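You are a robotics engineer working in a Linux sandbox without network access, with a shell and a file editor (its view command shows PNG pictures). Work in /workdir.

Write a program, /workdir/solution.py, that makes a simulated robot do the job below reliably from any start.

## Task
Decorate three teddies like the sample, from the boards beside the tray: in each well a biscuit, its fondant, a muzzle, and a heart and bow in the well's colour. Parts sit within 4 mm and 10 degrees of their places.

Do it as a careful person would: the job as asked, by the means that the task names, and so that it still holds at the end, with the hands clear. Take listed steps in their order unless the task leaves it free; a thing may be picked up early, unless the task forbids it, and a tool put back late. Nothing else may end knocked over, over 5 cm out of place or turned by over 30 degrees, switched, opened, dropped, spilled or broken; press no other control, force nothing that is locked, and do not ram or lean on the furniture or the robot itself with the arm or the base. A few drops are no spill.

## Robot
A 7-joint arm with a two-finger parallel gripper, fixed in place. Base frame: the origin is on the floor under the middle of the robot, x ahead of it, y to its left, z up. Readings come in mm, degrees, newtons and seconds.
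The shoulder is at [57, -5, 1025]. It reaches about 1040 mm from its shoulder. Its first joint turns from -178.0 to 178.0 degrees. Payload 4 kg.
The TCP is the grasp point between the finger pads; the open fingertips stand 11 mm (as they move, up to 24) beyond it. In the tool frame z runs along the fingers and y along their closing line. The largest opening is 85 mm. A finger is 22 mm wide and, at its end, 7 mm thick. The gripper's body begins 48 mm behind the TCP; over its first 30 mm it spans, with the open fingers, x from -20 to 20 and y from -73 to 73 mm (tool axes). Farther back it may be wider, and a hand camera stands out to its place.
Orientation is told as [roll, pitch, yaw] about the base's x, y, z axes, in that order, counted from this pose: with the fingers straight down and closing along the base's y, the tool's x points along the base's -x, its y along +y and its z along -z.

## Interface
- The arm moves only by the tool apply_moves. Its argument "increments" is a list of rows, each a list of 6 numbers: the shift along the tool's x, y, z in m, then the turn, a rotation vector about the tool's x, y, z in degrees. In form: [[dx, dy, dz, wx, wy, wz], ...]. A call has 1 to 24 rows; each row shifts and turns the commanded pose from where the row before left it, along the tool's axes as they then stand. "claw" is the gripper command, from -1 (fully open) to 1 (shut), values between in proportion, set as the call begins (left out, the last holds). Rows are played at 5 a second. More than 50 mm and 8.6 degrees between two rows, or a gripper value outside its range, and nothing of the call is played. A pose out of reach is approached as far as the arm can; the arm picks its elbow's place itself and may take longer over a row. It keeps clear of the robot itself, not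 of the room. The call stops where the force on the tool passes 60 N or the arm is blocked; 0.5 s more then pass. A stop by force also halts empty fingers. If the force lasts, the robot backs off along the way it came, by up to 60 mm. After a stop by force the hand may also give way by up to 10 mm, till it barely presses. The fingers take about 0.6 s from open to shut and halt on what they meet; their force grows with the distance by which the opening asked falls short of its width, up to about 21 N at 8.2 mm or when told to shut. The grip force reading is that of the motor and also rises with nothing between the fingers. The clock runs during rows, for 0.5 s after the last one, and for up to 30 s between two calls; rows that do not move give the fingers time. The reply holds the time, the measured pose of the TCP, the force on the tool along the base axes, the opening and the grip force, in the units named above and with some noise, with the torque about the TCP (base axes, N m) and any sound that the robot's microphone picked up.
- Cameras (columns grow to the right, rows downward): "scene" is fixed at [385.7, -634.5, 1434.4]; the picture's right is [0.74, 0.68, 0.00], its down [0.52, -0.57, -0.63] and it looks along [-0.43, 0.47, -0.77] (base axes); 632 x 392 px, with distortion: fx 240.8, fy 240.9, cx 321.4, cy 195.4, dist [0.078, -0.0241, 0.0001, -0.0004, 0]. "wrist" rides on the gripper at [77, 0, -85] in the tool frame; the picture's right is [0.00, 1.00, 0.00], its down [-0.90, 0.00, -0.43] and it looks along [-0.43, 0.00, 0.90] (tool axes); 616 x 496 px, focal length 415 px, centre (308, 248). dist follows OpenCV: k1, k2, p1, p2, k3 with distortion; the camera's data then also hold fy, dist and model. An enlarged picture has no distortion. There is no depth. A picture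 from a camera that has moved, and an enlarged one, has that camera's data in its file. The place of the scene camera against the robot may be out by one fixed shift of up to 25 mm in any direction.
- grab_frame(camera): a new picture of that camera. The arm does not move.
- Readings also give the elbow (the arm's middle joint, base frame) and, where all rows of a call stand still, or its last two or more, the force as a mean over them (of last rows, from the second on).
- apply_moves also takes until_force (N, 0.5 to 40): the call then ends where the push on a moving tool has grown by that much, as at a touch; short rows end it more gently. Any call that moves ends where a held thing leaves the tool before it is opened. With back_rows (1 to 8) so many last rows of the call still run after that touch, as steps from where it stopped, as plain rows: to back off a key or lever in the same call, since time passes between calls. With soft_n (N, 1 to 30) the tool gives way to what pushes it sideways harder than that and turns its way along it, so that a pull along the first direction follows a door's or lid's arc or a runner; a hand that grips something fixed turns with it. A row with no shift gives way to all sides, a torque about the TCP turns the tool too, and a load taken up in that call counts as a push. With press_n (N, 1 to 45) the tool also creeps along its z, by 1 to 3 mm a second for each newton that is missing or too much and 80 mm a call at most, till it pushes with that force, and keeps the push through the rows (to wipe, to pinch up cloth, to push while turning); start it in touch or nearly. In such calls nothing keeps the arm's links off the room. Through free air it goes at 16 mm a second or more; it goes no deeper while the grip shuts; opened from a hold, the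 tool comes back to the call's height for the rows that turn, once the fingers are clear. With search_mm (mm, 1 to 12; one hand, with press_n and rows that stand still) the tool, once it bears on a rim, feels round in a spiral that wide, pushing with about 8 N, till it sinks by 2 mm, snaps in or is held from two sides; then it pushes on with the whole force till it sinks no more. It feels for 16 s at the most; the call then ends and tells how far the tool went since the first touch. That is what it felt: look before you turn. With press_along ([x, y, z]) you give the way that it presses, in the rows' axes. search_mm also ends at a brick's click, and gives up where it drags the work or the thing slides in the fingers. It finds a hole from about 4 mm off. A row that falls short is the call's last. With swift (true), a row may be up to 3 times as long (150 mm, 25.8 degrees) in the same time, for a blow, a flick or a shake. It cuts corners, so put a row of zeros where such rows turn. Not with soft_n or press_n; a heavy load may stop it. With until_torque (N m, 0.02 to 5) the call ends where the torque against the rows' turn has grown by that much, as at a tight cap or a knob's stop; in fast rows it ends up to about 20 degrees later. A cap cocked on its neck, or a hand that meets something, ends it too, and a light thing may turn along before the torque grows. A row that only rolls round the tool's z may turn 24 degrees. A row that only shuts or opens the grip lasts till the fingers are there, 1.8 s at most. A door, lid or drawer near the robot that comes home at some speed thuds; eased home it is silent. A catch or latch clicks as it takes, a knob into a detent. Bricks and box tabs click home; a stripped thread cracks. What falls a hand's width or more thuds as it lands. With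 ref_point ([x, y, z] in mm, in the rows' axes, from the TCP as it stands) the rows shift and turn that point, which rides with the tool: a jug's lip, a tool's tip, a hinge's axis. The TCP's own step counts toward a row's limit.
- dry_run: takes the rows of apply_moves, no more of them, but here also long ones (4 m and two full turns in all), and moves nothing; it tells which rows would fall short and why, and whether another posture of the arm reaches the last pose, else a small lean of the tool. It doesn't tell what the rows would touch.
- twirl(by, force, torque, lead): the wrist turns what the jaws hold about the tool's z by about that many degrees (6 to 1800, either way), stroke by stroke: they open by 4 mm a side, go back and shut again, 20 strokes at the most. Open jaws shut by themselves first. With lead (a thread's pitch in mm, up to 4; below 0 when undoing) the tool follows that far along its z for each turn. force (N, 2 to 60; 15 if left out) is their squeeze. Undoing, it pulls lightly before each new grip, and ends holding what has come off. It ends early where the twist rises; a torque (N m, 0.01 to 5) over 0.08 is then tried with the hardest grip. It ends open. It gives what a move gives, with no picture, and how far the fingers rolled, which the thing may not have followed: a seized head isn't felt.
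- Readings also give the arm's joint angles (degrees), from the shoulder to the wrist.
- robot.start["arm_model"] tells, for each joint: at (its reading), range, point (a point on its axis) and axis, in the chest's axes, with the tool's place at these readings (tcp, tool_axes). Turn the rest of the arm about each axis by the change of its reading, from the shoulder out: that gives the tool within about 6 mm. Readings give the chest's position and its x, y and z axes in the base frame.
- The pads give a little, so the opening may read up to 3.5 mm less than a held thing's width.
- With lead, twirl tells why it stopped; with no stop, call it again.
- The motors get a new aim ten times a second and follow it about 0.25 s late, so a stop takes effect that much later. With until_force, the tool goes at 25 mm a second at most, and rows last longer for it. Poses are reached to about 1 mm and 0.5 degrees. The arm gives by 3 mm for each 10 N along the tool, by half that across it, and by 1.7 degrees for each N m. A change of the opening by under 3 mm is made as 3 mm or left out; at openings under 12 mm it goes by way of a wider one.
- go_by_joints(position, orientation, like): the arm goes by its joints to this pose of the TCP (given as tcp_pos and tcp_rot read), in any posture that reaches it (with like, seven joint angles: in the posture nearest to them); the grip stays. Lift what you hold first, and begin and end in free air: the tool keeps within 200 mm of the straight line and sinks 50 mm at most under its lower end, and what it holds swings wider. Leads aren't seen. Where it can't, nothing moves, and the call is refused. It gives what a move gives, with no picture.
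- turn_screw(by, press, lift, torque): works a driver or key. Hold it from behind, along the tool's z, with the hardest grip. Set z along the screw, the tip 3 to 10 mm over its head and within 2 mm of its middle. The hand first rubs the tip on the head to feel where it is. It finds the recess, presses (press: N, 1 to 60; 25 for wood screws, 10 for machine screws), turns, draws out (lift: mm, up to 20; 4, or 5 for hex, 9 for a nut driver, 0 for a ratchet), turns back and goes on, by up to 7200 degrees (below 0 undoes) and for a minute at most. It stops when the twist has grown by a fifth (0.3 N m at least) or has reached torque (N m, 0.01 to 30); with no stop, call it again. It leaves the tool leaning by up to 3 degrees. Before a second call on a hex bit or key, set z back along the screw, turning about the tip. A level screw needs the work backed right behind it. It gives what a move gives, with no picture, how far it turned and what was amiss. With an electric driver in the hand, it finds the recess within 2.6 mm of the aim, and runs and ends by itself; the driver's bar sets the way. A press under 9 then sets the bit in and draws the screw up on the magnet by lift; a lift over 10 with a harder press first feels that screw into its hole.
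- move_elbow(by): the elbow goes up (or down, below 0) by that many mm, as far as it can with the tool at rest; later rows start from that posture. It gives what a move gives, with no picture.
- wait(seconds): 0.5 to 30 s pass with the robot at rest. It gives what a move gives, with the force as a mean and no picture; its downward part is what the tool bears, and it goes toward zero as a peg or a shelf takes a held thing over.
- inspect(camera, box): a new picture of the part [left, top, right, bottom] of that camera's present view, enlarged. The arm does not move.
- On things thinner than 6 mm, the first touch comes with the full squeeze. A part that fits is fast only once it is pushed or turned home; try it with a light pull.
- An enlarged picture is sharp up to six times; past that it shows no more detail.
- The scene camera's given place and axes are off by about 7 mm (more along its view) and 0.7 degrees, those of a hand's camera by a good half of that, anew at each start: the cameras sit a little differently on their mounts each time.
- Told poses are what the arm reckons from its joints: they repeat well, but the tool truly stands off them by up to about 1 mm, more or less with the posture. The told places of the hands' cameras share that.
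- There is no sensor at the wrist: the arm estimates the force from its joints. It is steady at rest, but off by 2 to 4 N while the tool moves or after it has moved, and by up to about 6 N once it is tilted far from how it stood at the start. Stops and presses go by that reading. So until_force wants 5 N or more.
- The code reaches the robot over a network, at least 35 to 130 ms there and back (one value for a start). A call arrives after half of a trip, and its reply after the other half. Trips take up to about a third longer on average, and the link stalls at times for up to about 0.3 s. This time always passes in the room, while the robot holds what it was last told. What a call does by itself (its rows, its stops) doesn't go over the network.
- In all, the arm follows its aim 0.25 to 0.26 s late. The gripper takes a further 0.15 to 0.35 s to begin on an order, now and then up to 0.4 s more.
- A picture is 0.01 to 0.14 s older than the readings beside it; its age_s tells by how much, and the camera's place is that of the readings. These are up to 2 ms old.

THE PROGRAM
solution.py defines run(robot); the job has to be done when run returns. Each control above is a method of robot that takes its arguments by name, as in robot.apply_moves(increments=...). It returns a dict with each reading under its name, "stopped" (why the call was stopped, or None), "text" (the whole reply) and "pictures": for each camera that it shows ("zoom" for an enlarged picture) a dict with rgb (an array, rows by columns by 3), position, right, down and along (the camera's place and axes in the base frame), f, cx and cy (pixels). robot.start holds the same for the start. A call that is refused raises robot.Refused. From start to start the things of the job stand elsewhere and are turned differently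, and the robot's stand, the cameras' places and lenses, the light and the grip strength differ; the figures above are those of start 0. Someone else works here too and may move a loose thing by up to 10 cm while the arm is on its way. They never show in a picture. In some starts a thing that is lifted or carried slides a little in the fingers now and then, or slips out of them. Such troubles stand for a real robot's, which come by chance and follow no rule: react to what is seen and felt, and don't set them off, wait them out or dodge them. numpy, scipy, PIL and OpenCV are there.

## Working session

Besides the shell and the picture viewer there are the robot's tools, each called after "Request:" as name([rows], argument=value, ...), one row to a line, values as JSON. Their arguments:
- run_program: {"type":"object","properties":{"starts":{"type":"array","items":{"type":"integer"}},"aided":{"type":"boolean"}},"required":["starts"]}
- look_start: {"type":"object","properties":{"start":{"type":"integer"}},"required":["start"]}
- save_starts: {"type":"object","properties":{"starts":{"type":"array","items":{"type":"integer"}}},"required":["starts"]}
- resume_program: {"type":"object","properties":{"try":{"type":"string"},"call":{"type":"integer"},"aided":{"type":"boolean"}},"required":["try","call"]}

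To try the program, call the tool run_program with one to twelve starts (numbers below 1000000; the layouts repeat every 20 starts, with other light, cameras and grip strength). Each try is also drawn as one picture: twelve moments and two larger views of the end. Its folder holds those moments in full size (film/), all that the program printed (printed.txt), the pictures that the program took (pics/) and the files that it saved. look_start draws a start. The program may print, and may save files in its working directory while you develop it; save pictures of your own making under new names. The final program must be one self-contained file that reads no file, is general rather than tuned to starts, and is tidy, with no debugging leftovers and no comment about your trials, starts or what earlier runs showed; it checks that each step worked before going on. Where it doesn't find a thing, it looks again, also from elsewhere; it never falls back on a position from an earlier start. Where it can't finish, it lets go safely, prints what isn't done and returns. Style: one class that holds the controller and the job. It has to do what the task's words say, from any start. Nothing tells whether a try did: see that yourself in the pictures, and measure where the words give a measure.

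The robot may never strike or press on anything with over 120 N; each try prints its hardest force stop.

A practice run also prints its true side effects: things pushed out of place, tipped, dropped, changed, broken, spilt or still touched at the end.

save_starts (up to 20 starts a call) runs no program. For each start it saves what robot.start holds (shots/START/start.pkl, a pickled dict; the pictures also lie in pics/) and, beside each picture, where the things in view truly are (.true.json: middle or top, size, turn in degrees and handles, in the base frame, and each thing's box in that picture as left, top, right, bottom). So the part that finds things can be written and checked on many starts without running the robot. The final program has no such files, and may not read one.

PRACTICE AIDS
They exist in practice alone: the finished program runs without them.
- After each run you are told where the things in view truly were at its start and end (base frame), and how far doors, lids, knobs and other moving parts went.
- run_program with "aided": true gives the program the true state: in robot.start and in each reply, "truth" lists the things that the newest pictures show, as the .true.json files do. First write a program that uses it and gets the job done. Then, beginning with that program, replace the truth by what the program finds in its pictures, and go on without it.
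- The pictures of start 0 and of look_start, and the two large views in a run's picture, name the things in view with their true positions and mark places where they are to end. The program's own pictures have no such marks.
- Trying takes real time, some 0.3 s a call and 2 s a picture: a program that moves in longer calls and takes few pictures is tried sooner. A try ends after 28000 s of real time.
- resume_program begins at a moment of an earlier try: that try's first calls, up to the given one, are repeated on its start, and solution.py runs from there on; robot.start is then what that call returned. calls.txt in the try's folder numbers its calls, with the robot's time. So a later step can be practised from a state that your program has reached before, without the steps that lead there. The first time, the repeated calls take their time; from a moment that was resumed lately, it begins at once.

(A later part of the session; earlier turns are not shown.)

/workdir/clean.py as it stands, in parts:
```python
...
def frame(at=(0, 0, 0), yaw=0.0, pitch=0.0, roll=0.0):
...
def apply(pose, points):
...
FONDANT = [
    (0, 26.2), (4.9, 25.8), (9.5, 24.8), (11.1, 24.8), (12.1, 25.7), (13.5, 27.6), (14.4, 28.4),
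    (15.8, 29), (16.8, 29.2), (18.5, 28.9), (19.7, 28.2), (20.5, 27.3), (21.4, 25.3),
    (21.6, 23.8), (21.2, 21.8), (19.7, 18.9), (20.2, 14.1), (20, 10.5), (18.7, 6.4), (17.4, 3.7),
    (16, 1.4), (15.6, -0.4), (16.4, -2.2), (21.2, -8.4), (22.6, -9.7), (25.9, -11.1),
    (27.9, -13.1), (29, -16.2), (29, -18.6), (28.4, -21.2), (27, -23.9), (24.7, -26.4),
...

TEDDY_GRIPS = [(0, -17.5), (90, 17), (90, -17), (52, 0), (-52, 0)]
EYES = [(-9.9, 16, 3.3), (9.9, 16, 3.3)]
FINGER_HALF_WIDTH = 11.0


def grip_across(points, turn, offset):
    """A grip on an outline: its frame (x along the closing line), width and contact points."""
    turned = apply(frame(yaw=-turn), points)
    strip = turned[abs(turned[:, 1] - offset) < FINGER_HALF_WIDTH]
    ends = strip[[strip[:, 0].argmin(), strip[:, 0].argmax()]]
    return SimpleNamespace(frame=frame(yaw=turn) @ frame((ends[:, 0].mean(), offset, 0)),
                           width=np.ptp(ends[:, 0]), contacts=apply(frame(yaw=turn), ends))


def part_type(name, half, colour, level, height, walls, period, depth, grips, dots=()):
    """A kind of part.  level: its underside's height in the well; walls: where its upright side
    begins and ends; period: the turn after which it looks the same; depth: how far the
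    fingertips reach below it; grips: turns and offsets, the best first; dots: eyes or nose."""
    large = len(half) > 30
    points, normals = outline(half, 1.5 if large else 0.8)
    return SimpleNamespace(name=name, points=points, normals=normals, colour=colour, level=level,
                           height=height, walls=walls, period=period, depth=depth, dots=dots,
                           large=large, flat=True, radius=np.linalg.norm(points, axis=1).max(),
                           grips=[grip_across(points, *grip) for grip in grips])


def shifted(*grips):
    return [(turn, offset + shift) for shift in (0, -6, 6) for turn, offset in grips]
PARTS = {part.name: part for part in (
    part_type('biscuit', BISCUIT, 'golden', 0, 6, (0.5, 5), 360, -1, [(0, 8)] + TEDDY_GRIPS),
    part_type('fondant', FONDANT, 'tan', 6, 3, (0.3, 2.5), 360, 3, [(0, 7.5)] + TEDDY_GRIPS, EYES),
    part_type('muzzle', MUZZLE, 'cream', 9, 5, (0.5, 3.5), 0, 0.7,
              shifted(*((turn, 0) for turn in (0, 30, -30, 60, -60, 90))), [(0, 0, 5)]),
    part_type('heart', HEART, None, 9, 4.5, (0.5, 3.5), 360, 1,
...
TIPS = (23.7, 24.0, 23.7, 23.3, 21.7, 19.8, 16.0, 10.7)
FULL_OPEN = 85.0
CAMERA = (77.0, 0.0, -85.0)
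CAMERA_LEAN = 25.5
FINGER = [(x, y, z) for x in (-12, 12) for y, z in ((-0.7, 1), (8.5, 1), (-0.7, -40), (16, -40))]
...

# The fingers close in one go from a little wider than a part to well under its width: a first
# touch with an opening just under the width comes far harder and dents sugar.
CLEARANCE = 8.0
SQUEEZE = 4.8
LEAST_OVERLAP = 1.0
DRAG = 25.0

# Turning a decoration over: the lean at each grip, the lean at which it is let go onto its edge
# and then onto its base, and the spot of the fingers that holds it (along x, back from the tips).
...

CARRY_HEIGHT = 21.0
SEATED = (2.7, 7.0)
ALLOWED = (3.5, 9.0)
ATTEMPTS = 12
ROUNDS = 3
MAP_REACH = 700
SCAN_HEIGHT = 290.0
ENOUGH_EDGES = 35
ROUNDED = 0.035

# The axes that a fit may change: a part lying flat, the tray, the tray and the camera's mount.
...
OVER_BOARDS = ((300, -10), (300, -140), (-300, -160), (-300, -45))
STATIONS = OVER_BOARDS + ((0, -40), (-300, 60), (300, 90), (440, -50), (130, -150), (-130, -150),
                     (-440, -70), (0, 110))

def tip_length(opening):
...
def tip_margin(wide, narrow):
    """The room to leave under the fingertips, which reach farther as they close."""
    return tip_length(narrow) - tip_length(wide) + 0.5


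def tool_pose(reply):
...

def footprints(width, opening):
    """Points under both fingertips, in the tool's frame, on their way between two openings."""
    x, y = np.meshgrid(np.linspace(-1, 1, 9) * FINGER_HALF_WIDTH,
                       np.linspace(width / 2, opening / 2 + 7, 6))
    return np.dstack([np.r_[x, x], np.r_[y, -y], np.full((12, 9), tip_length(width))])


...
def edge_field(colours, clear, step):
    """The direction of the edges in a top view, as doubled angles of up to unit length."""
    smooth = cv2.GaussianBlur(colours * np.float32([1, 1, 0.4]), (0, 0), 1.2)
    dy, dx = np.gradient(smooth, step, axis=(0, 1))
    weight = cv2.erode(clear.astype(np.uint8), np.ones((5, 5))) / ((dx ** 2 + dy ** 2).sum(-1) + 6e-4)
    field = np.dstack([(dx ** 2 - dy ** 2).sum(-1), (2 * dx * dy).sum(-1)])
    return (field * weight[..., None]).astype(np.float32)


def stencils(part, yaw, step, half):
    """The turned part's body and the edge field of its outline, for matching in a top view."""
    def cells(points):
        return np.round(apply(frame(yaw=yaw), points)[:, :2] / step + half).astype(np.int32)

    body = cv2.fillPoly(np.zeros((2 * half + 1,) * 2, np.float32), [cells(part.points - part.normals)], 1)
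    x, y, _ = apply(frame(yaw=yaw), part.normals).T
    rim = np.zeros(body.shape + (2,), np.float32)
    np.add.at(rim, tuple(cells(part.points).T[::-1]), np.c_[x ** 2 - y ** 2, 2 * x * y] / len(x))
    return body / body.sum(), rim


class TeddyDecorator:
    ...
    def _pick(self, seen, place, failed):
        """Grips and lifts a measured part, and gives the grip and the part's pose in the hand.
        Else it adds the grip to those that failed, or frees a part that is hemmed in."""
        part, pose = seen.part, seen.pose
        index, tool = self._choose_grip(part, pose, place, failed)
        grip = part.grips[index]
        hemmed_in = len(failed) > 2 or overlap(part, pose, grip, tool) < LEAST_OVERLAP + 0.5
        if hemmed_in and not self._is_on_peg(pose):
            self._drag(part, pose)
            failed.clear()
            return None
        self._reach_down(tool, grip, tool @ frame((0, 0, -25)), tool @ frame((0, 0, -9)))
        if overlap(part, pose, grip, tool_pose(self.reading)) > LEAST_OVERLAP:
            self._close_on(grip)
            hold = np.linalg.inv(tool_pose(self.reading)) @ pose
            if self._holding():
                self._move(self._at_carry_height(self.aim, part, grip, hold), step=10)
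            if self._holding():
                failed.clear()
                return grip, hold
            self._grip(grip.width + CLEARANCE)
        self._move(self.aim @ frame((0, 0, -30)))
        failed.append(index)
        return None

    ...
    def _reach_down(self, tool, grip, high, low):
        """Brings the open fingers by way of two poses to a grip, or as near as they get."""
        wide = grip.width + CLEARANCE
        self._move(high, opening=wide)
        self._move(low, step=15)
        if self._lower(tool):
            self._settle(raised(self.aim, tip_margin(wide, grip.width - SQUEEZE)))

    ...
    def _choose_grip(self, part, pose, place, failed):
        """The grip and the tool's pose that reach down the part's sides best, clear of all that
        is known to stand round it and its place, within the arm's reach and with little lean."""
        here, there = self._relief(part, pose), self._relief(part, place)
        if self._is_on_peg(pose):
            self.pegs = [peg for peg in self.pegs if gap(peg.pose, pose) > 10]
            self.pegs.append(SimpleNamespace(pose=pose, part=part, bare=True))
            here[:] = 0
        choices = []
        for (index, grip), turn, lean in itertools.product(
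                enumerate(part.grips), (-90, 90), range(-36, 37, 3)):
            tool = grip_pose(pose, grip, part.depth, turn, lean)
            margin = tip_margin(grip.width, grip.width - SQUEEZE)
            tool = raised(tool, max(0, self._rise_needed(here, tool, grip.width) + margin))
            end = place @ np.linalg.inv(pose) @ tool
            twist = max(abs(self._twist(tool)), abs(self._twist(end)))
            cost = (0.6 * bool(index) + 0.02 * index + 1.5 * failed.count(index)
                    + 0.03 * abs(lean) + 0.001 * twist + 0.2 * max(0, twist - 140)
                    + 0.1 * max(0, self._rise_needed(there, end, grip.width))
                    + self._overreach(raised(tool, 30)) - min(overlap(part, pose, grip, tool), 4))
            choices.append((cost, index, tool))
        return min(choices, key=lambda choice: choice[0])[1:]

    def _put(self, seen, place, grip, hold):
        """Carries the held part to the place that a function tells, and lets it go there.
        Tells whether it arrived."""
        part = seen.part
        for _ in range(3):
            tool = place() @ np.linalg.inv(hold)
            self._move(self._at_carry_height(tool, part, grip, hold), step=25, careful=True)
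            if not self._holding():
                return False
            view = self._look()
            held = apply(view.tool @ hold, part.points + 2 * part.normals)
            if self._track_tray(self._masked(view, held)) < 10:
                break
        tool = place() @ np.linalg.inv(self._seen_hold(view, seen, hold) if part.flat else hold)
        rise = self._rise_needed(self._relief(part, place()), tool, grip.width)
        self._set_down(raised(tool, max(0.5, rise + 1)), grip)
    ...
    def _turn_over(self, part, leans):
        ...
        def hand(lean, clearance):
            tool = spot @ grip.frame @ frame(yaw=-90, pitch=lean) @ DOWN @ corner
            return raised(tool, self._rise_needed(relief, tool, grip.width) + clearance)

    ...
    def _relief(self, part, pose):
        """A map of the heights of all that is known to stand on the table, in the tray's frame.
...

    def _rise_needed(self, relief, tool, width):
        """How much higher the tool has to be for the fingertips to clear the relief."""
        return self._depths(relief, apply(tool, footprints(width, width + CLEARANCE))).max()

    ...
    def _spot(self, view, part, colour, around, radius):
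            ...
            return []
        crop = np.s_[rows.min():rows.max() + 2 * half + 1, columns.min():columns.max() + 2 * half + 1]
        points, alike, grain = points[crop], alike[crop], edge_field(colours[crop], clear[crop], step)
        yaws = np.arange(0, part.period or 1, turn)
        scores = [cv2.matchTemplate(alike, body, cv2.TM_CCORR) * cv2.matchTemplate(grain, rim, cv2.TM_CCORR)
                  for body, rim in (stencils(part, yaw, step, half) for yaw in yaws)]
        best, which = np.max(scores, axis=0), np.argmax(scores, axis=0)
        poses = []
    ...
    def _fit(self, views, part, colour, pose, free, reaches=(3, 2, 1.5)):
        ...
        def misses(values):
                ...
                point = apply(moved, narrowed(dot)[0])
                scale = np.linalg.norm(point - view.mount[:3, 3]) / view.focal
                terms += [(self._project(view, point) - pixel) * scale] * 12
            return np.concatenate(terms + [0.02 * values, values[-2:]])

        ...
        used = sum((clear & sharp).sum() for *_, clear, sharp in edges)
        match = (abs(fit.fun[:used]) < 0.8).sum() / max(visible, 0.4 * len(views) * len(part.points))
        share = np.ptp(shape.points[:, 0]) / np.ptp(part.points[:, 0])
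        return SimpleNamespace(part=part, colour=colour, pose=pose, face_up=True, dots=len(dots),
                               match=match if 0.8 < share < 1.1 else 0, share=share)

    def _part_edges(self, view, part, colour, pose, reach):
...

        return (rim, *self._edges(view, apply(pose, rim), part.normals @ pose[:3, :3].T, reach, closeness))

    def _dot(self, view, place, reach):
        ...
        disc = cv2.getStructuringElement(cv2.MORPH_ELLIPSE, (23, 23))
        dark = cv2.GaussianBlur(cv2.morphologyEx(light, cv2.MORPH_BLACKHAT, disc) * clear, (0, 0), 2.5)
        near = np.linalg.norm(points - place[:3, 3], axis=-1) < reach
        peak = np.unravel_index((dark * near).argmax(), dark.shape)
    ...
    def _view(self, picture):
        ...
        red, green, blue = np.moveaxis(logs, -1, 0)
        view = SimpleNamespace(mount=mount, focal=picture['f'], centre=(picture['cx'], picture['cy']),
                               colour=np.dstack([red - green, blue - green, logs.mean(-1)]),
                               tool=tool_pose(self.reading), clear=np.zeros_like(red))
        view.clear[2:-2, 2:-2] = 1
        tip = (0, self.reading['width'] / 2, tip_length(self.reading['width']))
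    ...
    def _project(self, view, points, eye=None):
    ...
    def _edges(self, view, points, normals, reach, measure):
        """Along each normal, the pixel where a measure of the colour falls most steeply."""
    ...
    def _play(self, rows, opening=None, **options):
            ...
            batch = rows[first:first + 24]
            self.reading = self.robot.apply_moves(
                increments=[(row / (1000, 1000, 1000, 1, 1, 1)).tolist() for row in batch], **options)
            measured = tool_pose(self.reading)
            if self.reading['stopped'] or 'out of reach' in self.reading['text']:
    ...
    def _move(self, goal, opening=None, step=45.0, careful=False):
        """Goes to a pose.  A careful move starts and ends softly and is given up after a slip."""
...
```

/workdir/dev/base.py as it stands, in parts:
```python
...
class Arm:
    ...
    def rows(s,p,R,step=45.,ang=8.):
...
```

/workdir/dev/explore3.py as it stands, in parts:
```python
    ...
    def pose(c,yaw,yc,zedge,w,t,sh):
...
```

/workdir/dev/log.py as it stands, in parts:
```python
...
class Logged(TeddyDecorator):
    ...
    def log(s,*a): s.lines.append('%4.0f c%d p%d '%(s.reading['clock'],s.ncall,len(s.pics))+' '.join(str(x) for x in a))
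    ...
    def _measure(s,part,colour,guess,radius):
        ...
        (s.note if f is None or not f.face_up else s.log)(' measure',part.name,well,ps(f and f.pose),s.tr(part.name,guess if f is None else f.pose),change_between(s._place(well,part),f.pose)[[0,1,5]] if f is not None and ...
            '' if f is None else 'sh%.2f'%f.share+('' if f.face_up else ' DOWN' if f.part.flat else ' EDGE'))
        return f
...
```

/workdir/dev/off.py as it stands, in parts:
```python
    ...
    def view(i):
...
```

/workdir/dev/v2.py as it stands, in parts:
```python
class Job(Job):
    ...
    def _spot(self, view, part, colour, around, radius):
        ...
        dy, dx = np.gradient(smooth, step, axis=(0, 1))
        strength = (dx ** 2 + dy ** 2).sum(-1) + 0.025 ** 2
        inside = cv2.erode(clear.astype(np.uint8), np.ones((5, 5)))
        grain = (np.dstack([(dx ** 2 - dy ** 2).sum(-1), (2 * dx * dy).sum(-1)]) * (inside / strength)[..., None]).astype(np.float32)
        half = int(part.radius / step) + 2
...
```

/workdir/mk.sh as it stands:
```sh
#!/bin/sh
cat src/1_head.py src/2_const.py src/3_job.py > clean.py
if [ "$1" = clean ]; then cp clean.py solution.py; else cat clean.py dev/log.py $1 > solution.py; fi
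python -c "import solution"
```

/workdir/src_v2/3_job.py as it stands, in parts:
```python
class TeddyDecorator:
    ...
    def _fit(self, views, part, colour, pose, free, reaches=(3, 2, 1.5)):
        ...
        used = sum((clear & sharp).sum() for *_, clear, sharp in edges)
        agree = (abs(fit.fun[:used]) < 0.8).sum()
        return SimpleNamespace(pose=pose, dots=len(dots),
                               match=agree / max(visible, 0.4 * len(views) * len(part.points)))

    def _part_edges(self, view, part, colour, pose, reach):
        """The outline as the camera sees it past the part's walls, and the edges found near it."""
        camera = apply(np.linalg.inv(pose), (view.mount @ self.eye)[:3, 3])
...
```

Request:
run_program(starts=[117,119])

```text
start 117: the program ran to its end; ended at 358 s after 271 calls; force stops 0; side effects: td fondant0 broken; td fondant1 broken; td fondant2 broken; picture: runs/035_start117/film.png
truly, at the start (base frame, mm): teddy tray middle [480.0, 474.0, 754.0], turned -48.0 degrees; bare teddy biscuit middle [229.0, 755.0, 765.0], turned -48.0 degrees; fondant teddy cover middle [649.0, 315.0, 764.0], turned -38.0 degrees; sugar muzzle middle [212.0, 629.0, 764.0], turned -48.0 degrees; tummy heart middle [711.0, 163.0, 764.0], turned -38.0 degrees; sugar bow middle [598.0, 213.0, 765.0], turned -38.0 degrees; bare teddy biscuit middle [284.0, 694.0, 765.0], turned -48.0 degrees; fondant teddy cover middle [714.0, 264.0, 764.0], turned -38.0 degrees; sugar muzzle middle [242.0, 596.0, 764.0], turned -48.0 degrees; tummy heart middle [584.0, 261.0, 764.0], turned -38.0 degrees; bare teddy biscuit middle [339.0, 634.0, 765.0], turned -48.0 degrees; fondant teddy cover middle [778.0, 214.0, 764.0],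 turned -38.0 degrees; sugar muzzle middle [273.0, 562.0, 764.0], turned -48.0 degrees; tummy heart middle [647.0, 212.0, 764.0], turned -38.0 degrees; sugar bow middle [724.0, 114.0, 764.0], turned -38.0 degrees; drying board middle [682.0, 223.0, 756.0], turned -38.0 degrees
truly, at the end (base frame, mm): teddy tray middle [481.0, 475.0, 754.0], turned -48.0 degrees; bare teddy biscuit middle [229.0, 755.0, 765.0], turned -48.0 degrees; fondant teddy cover middle [645.0, 318.0, 764.0], turned -37.0 degrees; sugar muzzle middle [212.0, 629.0, 764.0], turned -48.0 degrees; tummy heart middle [711.0, 163.0, 764.0], turned -38.0 degrees; bare teddy biscuit middle [284.0, 694.0, 765.0], turned -48.0 degrees; fondant teddy cover middle [708.0, 265.0, 764.0], turned -35.0 degrees; sugar muzzle middle [242.0, 596.0, 764.0], turned -48.0 degrees; bare teddy biscuit middle [339.0, 634.0, 765.0], turned -48.0 degrees; fondant teddy cover middle [778.0, 217.0, 764.0], turned -39.0 degrees; sugar muzzle middle [273.0, 562.0, 764.0], turned -48.0 degrees; kitchen scale tare button middle [857.0, 259.0, 769.0], slid to -0.0 (shut 0.0, open 2.0); drying board middle [682.0, 223.0, 756.0], turned -38.0 degrees; kitchen scale middle [879.0, 359.0, 759.0], turned -45.0 degrees; pink gift box lid middle [980.0, 196.0, 787.0], turned to -0.0 degrees (shut 0.0, open 125.0); gift box middle [983.0, 198.0, 768.0], turned -45.0 degrees
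truly, parts that move: pink gift box lid turns from 0 (shut) to 125 (open) degrees: -0 at the start, -0 to -0 on the way, -0 at the end; kitchen scale tare button slides from 0 (shut) to 2 (open) mm: -0 at the start, -0 to -0 on the way, -0 at the end
(8, 4.8, 0.7, 0) n 8 w 37.6 38.0 [34.4, 35.6] F [1.4 8.2 9.8]  1.0 0.903
(8, 5.7, 3, 0) n 9 w 37.6 36.8 [36.8, 34.4] F [ 0.2 10.3 12.7] S 0.998 0.871
(8, 4.8, 3, 1) n 5 w 54.8 54.8 [54.8, 54.4] F [0.1 5.  6.7] S 0.998 0.918
cpu 34 pics 62 notes 2 slips 2

start 119: the program ran to its end; ended at 526 s after 392 calls; force stops 0; side effects: td fondant2 broken; picture: runs/035_start119/film.png
truly, at the start (base frame, mm): teddy tray middle [473.0, 365.0, 754.0], turned -41.0 degrees; bare teddy biscuit middle [189.0, 629.0, 765.0], turned -39.0 degrees; fondant teddy cover middle [667.0, 170.0, 764.0], turned -50.0 degrees; sugar muzzle middle [191.0, 502.0, 764.0], turned -39.0 degrees; tummy heart middle [696.0, 9.0, 764.0], turned -50.0 degrees; sugar bow middle [596.0, 81.0, 765.0], turned -50.0 degrees; bare teddy biscuit middle [252.0, 577.0, 765.0], turned -39.0 degrees; fondant teddy cover middle [720.0, 108.0, 764.0], turned -50.0 degrees; sugar muzzle middle [226.0, 473.0, 764.0], turned -39.0 degrees; tummy heart middle [593.0, 131.0, 764.0], turned -50.0 degrees; sugar bow middle [648.0, 20.0, 765.0], turned -50.0 degrees; bare teddy biscuit middle [316.0, 525.0, 765.0], turned -39.0 degrees; fondant teddy cover middle [773.0, 46.0, 764.0], turned -50.0 degrees; sugar muzzle middle [261.0, 445.0, 764.0], turned -39.0 degrees; tummy heart middle [645.0, 70.0, 764.0], turned -50.0 degrees; sugar bow middle [700.0, -41.0, 764.0], turned -50.0 degrees
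truly, at the end (base frame, mm): teddy tray middle [473.0, 365.0, 754.0], turned -41.0 degrees; bare teddy biscuit middle [189.0, 629.0, 765.0], turned -39.0 degrees; fondant teddy cover middle [665.0, 170.0, 764.0], turned -51.0 degrees; tummy heart middle [696.0, 9.0, 764.0], turned -50.0 degrees; sugar bow middle [596.0, 81.0, 765.0], turned -50.0 degrees; bare teddy biscuit middle [252.0, 577.0, 765.0], turned -39.0 degrees; fondant teddy cover middle [717.0, 111.0, 764.0], turned -47.0 degrees; tummy heart middle [593.0, 131.0, 764.0], turned -50.0 degrees; sugar bow middle [648.0, 20.0, 765.0], turned -50.0 degrees; fondant teddy cover middle [773.0, 46.0, 764.0], turned -49.0 degrees; tummy heart middle [645.0, 70.0, 764.0], turned -50.0 degrees; sugar bow middle [700.0, -41.0, 764.0], turned -50.0 degrees; drying board middle [680.0, 74.0, 756.0], turned -50.0 degrees; kitchen scale middle [879.0, 217.0, 759.0], turned -45.0 degrees; pink gift box lid middle [981.0, 55.0, 787.0], turned to -0.0 degrees (shut 0.0, open 125.0); gift box middle [983.0, 57.0, 768.0], turned -45.0 degrees
truly, parts that move: kitchen scale tare button slides from 0 (shut) to 2 (open) mm: -0 at the start, -0 to -0 on the way, -0 at the end; pink gift box lid turns from 0 (shut) to 125 (open) degrees: -0 at the start, -0 to -0 on the way, -0 at the end
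(8, 4.8, 0.7, 0) n 16 w 37.4 37.4 [37.4, 37.4] F [ 7.9  8.8 11.2]  0.998 0.996
(8, 5.7, 3, 0) n 16 w 38.1 37.4 [37.1, 37.1] F [11.  11.4 12.6]  0.996 0.995
(8, 4.8, 3, 1) n 1 w 52.8 52.8 [52.8] F [0.1 0.1 0.1] S 0.913 0.913
cpu 41 pics 84 notes 1 slips 1
```

```bash
cd /workdir && sed -i 's/^WHICH=0/WHICH=1/' dev/x7.py && ./mk.sh dev/x7.py
```

```text
(no output)
```

Request:
run_program(starts=[117,119])

```text
start 117: the program ran to its end; ended at 337 s after 255 calls; force stops 0; side effects: td fondant1 broken; td fondant2 broken; picture: runs/036_start117/film.png
truly, at the start (base frame, mm): teddy tray middle [480.0, 474.0, 754.0], turned -48.0 degrees; bare teddy biscuit middle [229.0, 755.0, 765.0], turned -48.0 degrees; fondant teddy cover middle [649.0, 315.0, 764.0], turned -38.0 degrees; sugar muzzle middle [212.0, 629.0, 764.0], turned -48.0 degrees; tummy heart middle [711.0, 163.0, 764.0], turned -38.0 degrees; sugar bow middle [598.0, 213.0, 765.0], turned -38.0 degrees; bare teddy biscuit middle [284.0, 694.0, 765.0], turned -48.0 degrees; fondant teddy cover middle [714.0, 264.0, 764.0], turned -38.0 degrees; sugar muzzle middle [242.0, 596.0, 764.0], turned -48.0 degrees; tummy heart middle [584.0, 261.0, 764.0], turned -38.0 degrees; bare teddy biscuit middle [339.0, 634.0, 765.0], turned -48.0 degrees; fondant teddy cover middle [778.0, 214.0, 764.0], turned -38.0 degrees; sugar muzzle middle [273.0, 562.0, 764.0], turned -48.0 degrees; tummy heart middle [647.0, 212.0, 764.0], turned -38.0 degrees; sugar bow middle [724.0, 114.0, 764.0], turned -38.0 degrees; drying board middle [682.0, 223.0, 756.0], turned -38.0 degrees
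truly, at the end (base frame, mm): teddy tray middle [481.0, 475.0, 754.0], turned -48.0 degrees; bare teddy biscuit middle [229.0, 755.0, 765.0], turned -48.0 degrees; fondant teddy cover middle [643.0, 318.0, 764.0], turned -35.0 degrees; sugar muzzle middle [212.0, 629.0, 764.0], turned -48.0 degrees; tummy heart middle [711.0, 163.0, 764.0], turned -38.0 degrees; bare teddy biscuit middle [284.0, 694.0, 765.0], turned -48.0 degrees; fondant teddy cover middle [713.0, 265.0, 764.0], turned -37.0 degrees; sugar muzzle middle [242.0, 596.0, 764.0], turned -48.0 degrees; bare teddy biscuit middle [339.0, 634.0, 765.0], turned -48.0 degrees; fondant teddy cover middle [778.0, 215.0, 764.0], turned -37.0 degrees; sugar muzzle middle [273.0, 562.0, 764.0], turned -48.0 degrees; kitchen scale tare button middle [857.0, 259.0, 769.0], slid to -0.0 (shut 0.0, open 2.0); drying board middle [682.0, 223.0, 756.0], turned -38.0 degrees; kitchen scale middle [879.0, 359.0, 759.0], turned -45.0 degrees; pink gift box lid middle [980.0, 196.0, 787.0], turned to -0.0 degrees (shut 0.0, open 125.0); gift box middle [983.0, 198.0, 768.0], turned -45.0 degrees
truly, parts that move: pink gift box lid turns from 0 (shut) to 125 (open) degrees: -0 at the start, -0 to -0 on the way, -0 at the end; kitchen scale tare button slides from 0 (shut) to 2 (open) mm: -0 at the start, -0 to -0 on the way, -0 at the end
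(8, 5.7, 1, 0) n 16 w 37.2 36.8 [37.2, 37.2] F [ 9.3 11.6 14.3]  0.991 0.991
(2, 4.8, 3, 0) n 2 w 37.6 35.2 [37.6, 35.2] F [ 0.1  5.1 10.1] S 1.0 0.874
(8, 4.8, 5.5, 0) n 2 w 37.6 38.0 [37.6, 38.0] F [0.1 3.8 7.4] S 0.999 0.892
cpu 32 pics 58 notes 2 slips 2

start 119: the program ran to its end; ended at 762 s after 574 calls; force stops 0; side effects: none; picture: runs/036_start119/film.png
truly, at the start (base frame, mm): teddy tray middle [473.0, 365.0, 754.0], turned -41.0 degrees; bare teddy biscuit middle [189.0, 629.0, 765.0], turned -39.0 degrees; fondant teddy cover middle [667.0, 170.0, 764.0], turned -50.0 degrees; sugar muzzle middle [191.0, 502.0, 764.0], turned -39.0 degrees; tummy heart middle [696.0, 9.0, 764.0], turned -50.0 degrees; sugar bow middle [596.0, 81.0, 765.0], turned -50.0 degrees; bare teddy biscuit middle [252.0, 577.0, 765.0], turned -39.0 degrees; fondant teddy cover middle [720.0, 108.0, 764.0], turned -50.0 degrees; sugar muzzle middle [226.0, 473.0, 764.0], turned -39.0 degrees; tummy heart middle [593.0, 131.0, 764.0], turned -50.0 degrees; sugar bow middle [648.0, 20.0, 765.0], turned -50.0 degrees; bare teddy biscuit middle [316.0, 525.0, 765.0], turned -39.0 degrees; fondant teddy cover middle [773.0, 46.0, 764.0], turned -50.0 degrees; sugar muzzle middle [261.0, 445.0, 764.0], turned -39.0 degrees; tummy heart middle [645.0, 70.0, 764.0], turned -50.0 degrees; sugar bow middle [700.0, -41.0, 764.0], turned -50.0 degrees
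truly, at the end (base frame, mm): teddy tray middle [473.0, 365.0, 754.0], turned -41.0 degrees; bare teddy biscuit middle [189.0, 629.0, 765.0], turned -39.0 degrees; fondant teddy cover middle [669.0, 170.0, 764.0], turned -49.0 degrees; tummy heart middle [697.0, 9.0, 764.0], turned -50.0 degrees; sugar bow middle [596.0, 81.0, 765.0], turned -50.0 degrees; bare teddy biscuit middle [252.0, 577.0, 765.0], turned -39.0 degrees; fondant teddy cover middle [718.0, 109.0, 764.0], turned -50.0 degrees; tummy heart middle [593.0, 131.0, 764.0], turned -50.0 degrees; sugar bow middle [648.0, 20.0, 765.0], turned -50.0 degrees; fondant teddy cover middle [773.0, 47.0, 764.0], turned -48.0 degrees; tummy heart middle [645.0, 70.0, 764.0], turned -50.0 degrees; sugar bow middle [700.0, -41.0, 764.0], turned -50.0 degrees; drying board middle [680.0, 74.0, 756.0], turned -50.0 degrees; kitchen scale middle [879.0, 217.0, 759.0], turned -45.0 degrees; pink gift box lid middle [981.0, 55.0, 787.0], turned to -0.0 degrees (shut 0.0, open 125.0); gift box middle [983.0, 57.0, 768.0], turned -45.0 degrees
truly, parts that move: kitchen scale tare button slides from 0 (shut) to 2 (open) mm: -0 at the start, -0 to -0 on the way, -0 at the end; pink gift box lid turns from 0 (shut) to 125 (open) degrees: -0 at the start, -0 to -0 on the way, -0 at the end
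(8, 5.7, 1, 0) n 16 w 37.4 37.1 [37.1, 37.1] F [10.8 11.4 12.2]  0.997 0.997
(2, 4.8, 3, 0) n 16 w 37.4 37.4 [37.4, 37.4] F [ 6.6  8.6 10.7]  0.995 0.995
(8, 4.8, 5.5, 0) n 16 w 38.1 38.1 [37.4, 37.1] F [6.5 7.8 8.9]  0.996 0.997
cpu 53 pics 114 notes 0 slips 0
```

```bash
cd /workdir && grep -n -B5 -A14 "60 N\|passed" runs/028_start124/log.txt | cut -c1-190 | head -64; cat dev/nasty.py
```

```text
84- 312 c197 p54 swing [  3.  17. -41.] [ 13.  15. -29.] 
85- 312 c198 p55 scan [411. 324.] [(711, 144), (408, 316)] true(407 317 z761-764 y-37 t0)
86- 316 c202 p57   locate fondant (408.2 317.0 761.0 y-37.2 t0.0) m 0.97 dots 4
87- 316 c202 p57  measure fondant None (408.2 317.0 761.0 y-37.2 t0.0) true(407 317 z761-764 y-37 t0)  sh1.00
88- 316 c202 p57   choose 0 tilt 0 overlap 2.0 twist 10
89: 322 c206 p57 !! stop stopped in row 1: the force on the tool passed its limit at 60 N (the  [413.1, 322.6, 786.6] 36.0
90- 322 c206 p57   grip ask 35.5 w 36.0 F 0.1 overlap -0.5
91- 324 c208 p57 !!  pick failed fondant true(402 320 z759-766 y-35 t3)
92- 326 c210 p58 scan [413. 322.] [(711, 144), (403, 319)] true(402 320 z759-766 y-35 t3)
93- 328 c212 p59 !! tray moved 2.9 (371.0 346.7 755.0 y-36.2 t0.0) true(370 347 z750-759 y-36 t0)
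94- 330 c214 p60   locate fondant (403.0 319.9 761.4 y-34.9 t0.0) m 0.97 dots 4
95- 330 c214 p60  measure fondant None (402.9 319.8 761.0 y-34.8 t0.0) true(402 320 z759-766 y-35 t3)  sh0.99
96- 330 c214 p60   choose 3 tilt 18 overlap 2.8 twist -77
97- 342 c221 p60 !! stop SLIP [412.6, 315.5, 781.5] 53.5
98- 342 c221 p60   grip ask 53.4 w 53.5 F 0.6 overlap -0.0
99- 345 c223 p60 !!  pick failed fondant true(404 323 z759-766 y-36 t3)
100- 348 c225 p61 scan [405. 321.] [(711, 144), (405, 322)] true(404 323 z759-766 y-36 t3)
101- 350 c227 p62 !! tray moved 4.3 (374.1 348.8 755.0 y-36.8 t0.0) true(373 349 z750-759 y-37 t0)
102- 352 c229 p63   locate fondant (404.8 322.1 759.9 y-36.2 t0.0) m 0.91 dots 4
103- 352 c229 p63  measure fondant None (405.2 322.6 761.0 y-36.2 t0.0) true(404 323 z759-766 y-36 t3)  sh1.01
class X(Logged):
    """Lets go of some parts once over a tight spot."""
    dropped=None
    def _fill(s,well,part):
        if s.dropped is None: s.dropped=set(); s.rng=np.random.default_rng(int(time.time()))
        s.key=(well,part.name); super()._fill(well,part)
    def _put(s,seen,place,grip,hold):
        part=seen.part; r=s.rng; well=s.key[0]
        if s.key in s.dropped or part.name=='biscuit' or (part.large and well==0) or (not part.large and r.random()<0.35):
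            s.dropped.add(s.key); return super()._put(seen,place,grip,hold)
        s.dropped.add(s.key); sg=r.choice([-1,1])
        if part.large: spot=s.tray@frame((43+r.uniform(-6,6),r.uniform(-5,10),0)) if r.random()<.5 else seen.pose@frame((-41+r.uniform(-3,3),r.uniform(-10,10),0))
        elif r.random()<0.75: spot=s.tray@frame(((well-1)*86+sg*r.uniform(24,43),r.uniform(-12,15),0),r.uniform(-20,20))
        else: spot=seen.pose@frame((sg*r.uniform(12,18),r.uniform(-8,8),0))
        spot=frame(spot[:3,3],yaw_of(spot))
        s._move(s._at_carry_height(spot@np.linalg.inv(hold),part,grip,hold),step=25,careful=True)
        s._grip(grip.width+8); s.note('DROP',s.key); return False
Logged=X
```

```bash
cd /workdir && cp -r src src_v5 && python - <<'EOF'
import re
p='src/2_const.py'; s=open(p).read()
def rep(a,b,cnt=1):
    global s
    assert s.count(a)>=1,a
    s=s.replace(a,b)
rep('''

TEDDY_GRIPS = [(0, -17.5), (90, 17), (90, -17), (52, 0), (-52, 0)]
EYES = [(-9.9, 16, 3.3), (9.9, 16, 3.3)]
FINGER_HALF_WIDTH = 11.0


def grip_across(points, turn, offset):
    """A grip on an outline: its frame (x along the closing line), width and contact points."""
    turned = apply(frame(yaw=-turn), points)
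    strip = turned[abs(turned[:, 1] - offset) < FINGER_HALF_WIDTH]
    ends = strip[[strip[:, 0].argmin(), strip[:, 0].argmax()]]
    return SimpleNamespace(frame=frame(yaw=turn) @ frame((ends[:, 0].mean(), offset, 0)),
                           width=np.ptp(ends[:, 0]), contacts=apply(frame(yaw=turn), ends))


def part_type(name, half, colour, level, height, walls, period, depth, grips, dots=()):
''','''EYES = [(-9.9, 16, 3.3), (9.9, 16, 3.3)]

# The fingers close in one go from a little wider than a part to under its width: by a fixed
# distance on hard parts, and by a share of the width on fondant, which gives.
CLEARANCE = 8.0
SQUEEZE = 4.8
SOFT_SQUEEZE = 0.142
FINGER_HALF_WIDTH = 11.0
TEDDY_GRIPS = [(0, -17.5), (90, 17), (90, -17), (52, 0), (-52, 0), (90, 0)]


def grip_across(points, soft, turn, offset):
    """A grip on an outline: its frame (x along the closing line), its contact points, the width
    between them, and the openings to ask for before and in the grip."""
    turned = apply(frame(yaw=-turn), points)
    strip = turned[abs(turned[:, 1] - offset) < FINGER_HALF_WIDTH]
    ends = strip[[strip[:, 0].argmin(), strip[:, 0].argmax()]]
    width = np.ptp(ends[:, 0])
    return SimpleNamespace(frame=frame(yaw=turn) @ frame((ends[:, 0].mean(), offset, 0)),
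                           contacts=apply(frame(yaw=turn), ends), width=width,
                           wide=width + CLEARANCE,
                           tight=width - (SOFT_SQUEEZE * width if soft else SQUEEZE))


def part_type(name, half, colour, level, height, walls, period, depth, grips, dots=(), soft=False):
''')
rep("grips=[grip_across(points, *grip) for grip in grips])","grips=[grip_across(points, soft, *grip) for grip in grips])")
rep("""    part_type('fondant', FONDANT, 'tan', 6, 3, (0.3, 2.5), 360, 3, [(0, 7.5)] + TEDDY_GRIPS, EYES),
""","""    part_type('fondant', FONDANT, 'tan', 6, 3, (0.3, 2.5), 360, 1.3, [(0, 7.5)] + TEDDY_GRIPS,
              EYES, soft=True),
""")
rep('''# The fingers close in one go from a little wider than a part to well under its width: a first
# touch with an opening just under the width comes far harder and dents sugar.
CLEARANCE = 8.0
SQUEEZE = 4.8
LEAST_OVERLAP = 1.0
DRAG = 25.0

''','')
rep('''CARRY_HEIGHT = 21.0
SEATED = (2.7, 7.0)
ALLOWED = (3.5, 9.0)
ATTEMPTS = 12
ROUNDS = 3
MAP_REACH = 700
SCAN_HEIGHT = 290.0
ENOUGH_EDGES = 35
ROUNDED = 0.035
''','''SEATED = (2.7, 7.0)    # offset and turn within which a part that was just set down is left alone
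ALLOWED = (3.5, 9.0)   # offset and turn beyond which a part is never accepted
ATTEMPTS = 12          # picks for one place before the others get their turn
ROUNDS = 3             # passes over all places, each with a closing inspection
CARRY_HEIGHT = 21.0    # of a carried part over the floor of the wells
SCAN_HEIGHT = 290.0    # of the camera when it searches
LEAST_OVERLAP = 1.0    # how far the fingertips must reach down a part's sides
DRAG = 25.0            # how far a part that is hemmed in is drawn aside
MAP_REACH = 700        # from the tray's middle to the edges of the map of heights
ENOUGH_EDGES = 35      # points on the panels' edges that fix the tray's pose
ROUNDED = 0.035        # the spread of the log brightness that tells a top from an underside
''')
rep('''STATIONS = OVER_BOARDS + ((0, -40), (-300, 60), (300, 90), (440, -50), (130, -150), (-130, -150),
                     (-440, -70), (0, 110))''','''STATIONS = OVER_BOARDS + ((0, -40), (-300, 60), (300, 90), (440, -50), (130, -150), (-130, -150),
                          (-440, -70), (0, 110))''')
rep("return tip_length(narrow) - tip_length(wide) + 0.5","return tip_length(narrow) - tip_length(wide) + 0.7")
rep('''def footprints(width, opening):
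    """Points under both fingertips, in the tool's frame, on their way between two openings."""
    x, y = np.meshgrid(np.linspace(-1, 1, 9) * FINGER_HALF_WIDTH,
                       np.linspace(width / 2, opening / 2 + 7, 6))
    return np.dstack([np.r_[x, x], np.r_[y, -y], np.full((12, 9), tip_length(width))])
''','''def footprints(width, opening):
    """Points under both fingertips, in the tool's frame, on their way between two openings."""
    x, y = np.meshgrid(np.linspace(-1, 1, 9) * FINGER_HALF_WIDTH,
                       np.linspace(width / 2, opening / 2 + FINGER_THICKNESS, 6))
    return np.dstack([np.r_[x, x], np.r_[y, -y], np.full((12, 9), tip_length(width))])
''')
rep("FULL_OPEN = 85.0\n","FULL_OPEN = 85.0\nFINGER_THICKNESS = 7.0\n")
rep('''    weight = cv2.erode(clear.astype(np.uint8), np.ones((5, 5))) / ((dx ** 2 + dy ** 2).sum(-1) + 6e-4)
''','''    strength = (dx ** 2 + dy ** 2).sum(-1)
    weight = cv2.erode(clear.astype(np.uint8), np.ones((5, 5))) / (strength + 6e-4)
''')
rep('''    body = cv2.fillPoly(np.zeros((2 * half + 1,) * 2, np.float32), [cells(part.points - part.normals)], 1)
''','''    body = np.zeros((2 * half + 1,) * 2, np.float32)
    cv2.fillPoly(body, [cells(part.points - part.normals)], 1)
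''')
open(p,'w').write(s)

p='src/3_job.py'; s=open(p).read()
rep('''        wide = grip.width + CLEARANCE
        self._move(high, opening=wide)''','''        self._move(high, opening=grip.wide)''')
rep("tip_margin(wide, grip.width - SQUEEZE)","tip_margin(grip.wide, grip.tight)")
rep("grip.width - SQUEEZE","grip.tight")
rep("grip.width + CLEARANCE","grip.wide")
rep("self._rise_needed(here, tool, grip.width)","self._rise_needed(here, tool, grip)")
rep("self._rise_needed(there, end, grip.width)","self._rise_needed(there, end, grip)")
rep("self._relief(part, place()), tool, grip.width)","self._relief(part, place()), tool, grip)")
rep("self._rise_needed(relief, tool, grip.width)","self._rise_needed(relief, tool, grip)")
rep("def _rise_needed(self, relief, tool, width):","def _rise_needed(self, relief, tool, grip):")
rep("footprints(width, width + CLEARANCE)","footprints(grip.width, grip.wide)")
rep('''        crop = np.s_[rows.min():rows.max() + 2 * half + 1, columns.min():columns.max() + 2 * half + 1]
        points, alike, grain = points[crop], alike[crop], edge_field(colours[crop], clear[crop], step)
''','''        crop = tuple(slice(cells.min(), cells.max() + 2 * half + 1) for cells in (rows, columns))
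        points, alike = points[crop], alike[crop]
        grain = edge_field(colours[crop], clear[crop], step)
''')
rep('''        scores = [cv2.matchTemplate(alike, body, cv2.TM_CCORR) * cv2.matchTemplate(grain, rim, cv2.TM_CCORR)
''','''        scores = [cv2.matchTemplate(alike, body, cv2.TM_CCORR)
                  * cv2.matchTemplate(grain, rim, cv2.TM_CCORR)
''')
rep('''        match = (abs(fit.fun[:used]) < 0.8).sum() / max(visible, 0.4 * len(views) * len(part.points))
        share = np.ptp(shape.points[:, 0]) / np.ptp(part.points[:, 0])
        return SimpleNamespace(part=part, colour=colour, pose=pose, face_up=True, dots=len(dots),
                               match=match if 0.8 < share < 1.1 else 0, share=share)
''','''        agree = (abs(fit.fun[:used]) < 0.8).sum()
        match = agree / max(visible, 0.4 * len(views) * len(part.points))
        scale = np.ptp(shape.points[:, 0]) / np.ptp(part.points[:, 0])
        return SimpleNamespace(part=part, colour=colour, pose=pose, face_up=True, dots=len(dots),
                               match=match if 0.8 < scale < 1.1 else 0)
''')
rep('''                scale = np.linalg.norm(point - view.mount[:3, 3]) / view.focal
                terms += [(self._project(view, point) - pixel) * scale] * 12
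''','''                pixel_size = np.linalg.norm(point - view.mount[:3, 3]) / view.focal
                terms += [(self._project(view, point) - pixel) * pixel_size] * 12
''')
rep('''        return (rim, *self._edges(view, apply(pose, rim), part.normals @ pose[:3, :3].T, reach, closeness))
''','''        normals = part.normals @ pose[:3, :3].T
        return (rim, *self._edges(view, apply(pose, rim), normals, reach, closeness))
''')
rep('''        dark = cv2.GaussianBlur(cv2.morphologyEx(light, cv2.MORPH_BLACKHAT, disc) * clear, (0, 0), 2.5)
''','''        dark = cv2.morphologyEx(light, cv2.MORPH_BLACKHAT, disc) * clear
        dark = cv2.GaussianBlur(dark, (0, 0), 2.5)
''')
rep('''        view = SimpleNamespace(mount=mount, focal=picture['f'], centre=(picture['cx'], picture['cy']),
                               colour=np.dstack([red - green, blue - green, logs.mean(-1)]),
                               tool=tool_pose(self.reading), clear=np.zeros_like(red))
''','''        view = SimpleNamespace(mount=mount, tool=tool_pose(self.reading), focal=picture['f'],
                               centre=(picture['cx'], picture['cy']), clear=np.zeros_like(red),
                               colour=np.dstack([red - green, blue - green, logs.mean(-1)]))
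''')
rep('''            self.reading = self.robot.apply_moves(
                increments=[(row / (1000, 1000, 1000, 1, 1, 1)).tolist() for row in batch], **options)
''','''            increments = np.divide(batch, (1000, 1000, 1000, 1, 1, 1)).tolist()
            self.reading = self.robot.apply_moves(increments=increments, **options)
''')
open(p,'w').write(s)

p='dev/log.py'; s=open(p).read()
rep("'sh%.2f'%f.share+('' if","('' if")
open(p,'w').write(s)
EOF
./mk.sh && awk 'length>100{print FILENAME": "FNR": "length}' clean.py; grep -n "SQUEEZE\|CLEARANCE" clean.py; python - <<'EOF'
import clean
for g in clean.PARTS['fondant'].grips: print(round(g.width,1),round(g.tight,1),g.contacts.round(1).tolist())
EOF
cat dev/digest.py | head -40
```

```text
139:CLEARANCE = 8.0
140:SQUEEZE = 4.8
141:SOFT_SQUEEZE = 0.142
155:                           wide=width + CLEARANCE,
156:                           tight=width - (SOFT_SQUEEZE * width if soft else SQUEEZE))
463:            self._grip(self.reading['width'] + CLEARANCE)
40.3 34.6 [[-20.2, 13.5, 0.0], [20.2, 13.5, 0.0]]
58.0 49.8 [[-29.0, -17.4, 0.0], [29.0, -17.4, 0.0]]
58.2 49.9 [[-17.7, -29.1, 0.0], [-17.6, 29.1, 0.0]]
58.2 49.9 [[17.7, -29.1, 0.0], [17.6, 29.1, 0.0]]
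70.2 60.3 [[-24.6, -26.5, 0.0], [19.0, 28.6, 0.0]]
70.2 60.3 [[-19.0, 28.6, 0.0], [24.6, -26.5, 0.0]]
55.4 47.5 [[-0.0, -29.2, 0.0], [0.0, 26.2, 0.0]]
import sys,re
for run in sys.argv[1:]:
    print('==',run); line=''
    for l in open(run+'/log.txt'):
        m=re.match(r'\s*\d+ c\d+ p(\d+) (.*)',l); p,t=m[1],m[2].strip()
        tru=re.search(r'true\(\S+ \S+ z(\d+)-\d+ y\S+ t(\d+)',t)
        if t.startswith('FILL'):
            if ':' in line and re.search('[DSxU!?]',line.split(':',1)[1]): print(line)
            line=t[5:]+':'
        elif 'DROP' in t: line+=' D'
        elif 'DRAG' in t: line+=' DRAG'
        elif 'SLIP' in t: line+=' S'
        elif 'stop touch' in t: line+=' T'
        elif '!! stop' in t: line+=' !'+t[8:30]
        elif 'measure' in t:
            e=re.search(r'measure \S+ \S+ (None|\(\S+ \S+ (\S+) y\S+ t(\S+)\))',t); d=re.search(r'\[(.*)\]',t)
            tr='(%d,t%s)'%(int(tru[1])-755,tru[2]) if tru else '()'
            if 'DOWN' in t or 'EDGE' in t: line+=f' p{p}{tr}'+t.split()[-1].lower()
            elif e[1]=='None': line+=f' ?p{p}{tr}'
            elif d: d=[float(x) for x in d[1].split()]; line+=' =%.1f/%d'%((d[0]**2+d[1]**2)**.5,d[2])+(tr if tru and int(tru[2])>2 else '')
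            elif tr!='(7,t0)': line+=f' p{p}{tr}'+('~t%d'%float(e[3]) if abs(float(e[3])-int(tru[2]))>3 else '') if tru else f' p{p}()'
        elif 'TURN' in t: line+=' U'+t[-1]
        elif t.startswith('choose'):
            w=t.split()
            if w[1]!='0' or float(w[5])<3.9: line+=f' g{w[1]}/{w[5]}'
        elif 'pick failed' in t: line+=' x'
        elif 'reopened' in t: line+=' !reopen'+''.join(re.findall(r"\d|'\w\w",t)).replace("'",'')
        elif 'tray moved' in t: line+=' !tray'+t.split()[3]
        elif 'fill failed' in t: line+=' !FAIL'
    print(line)
```

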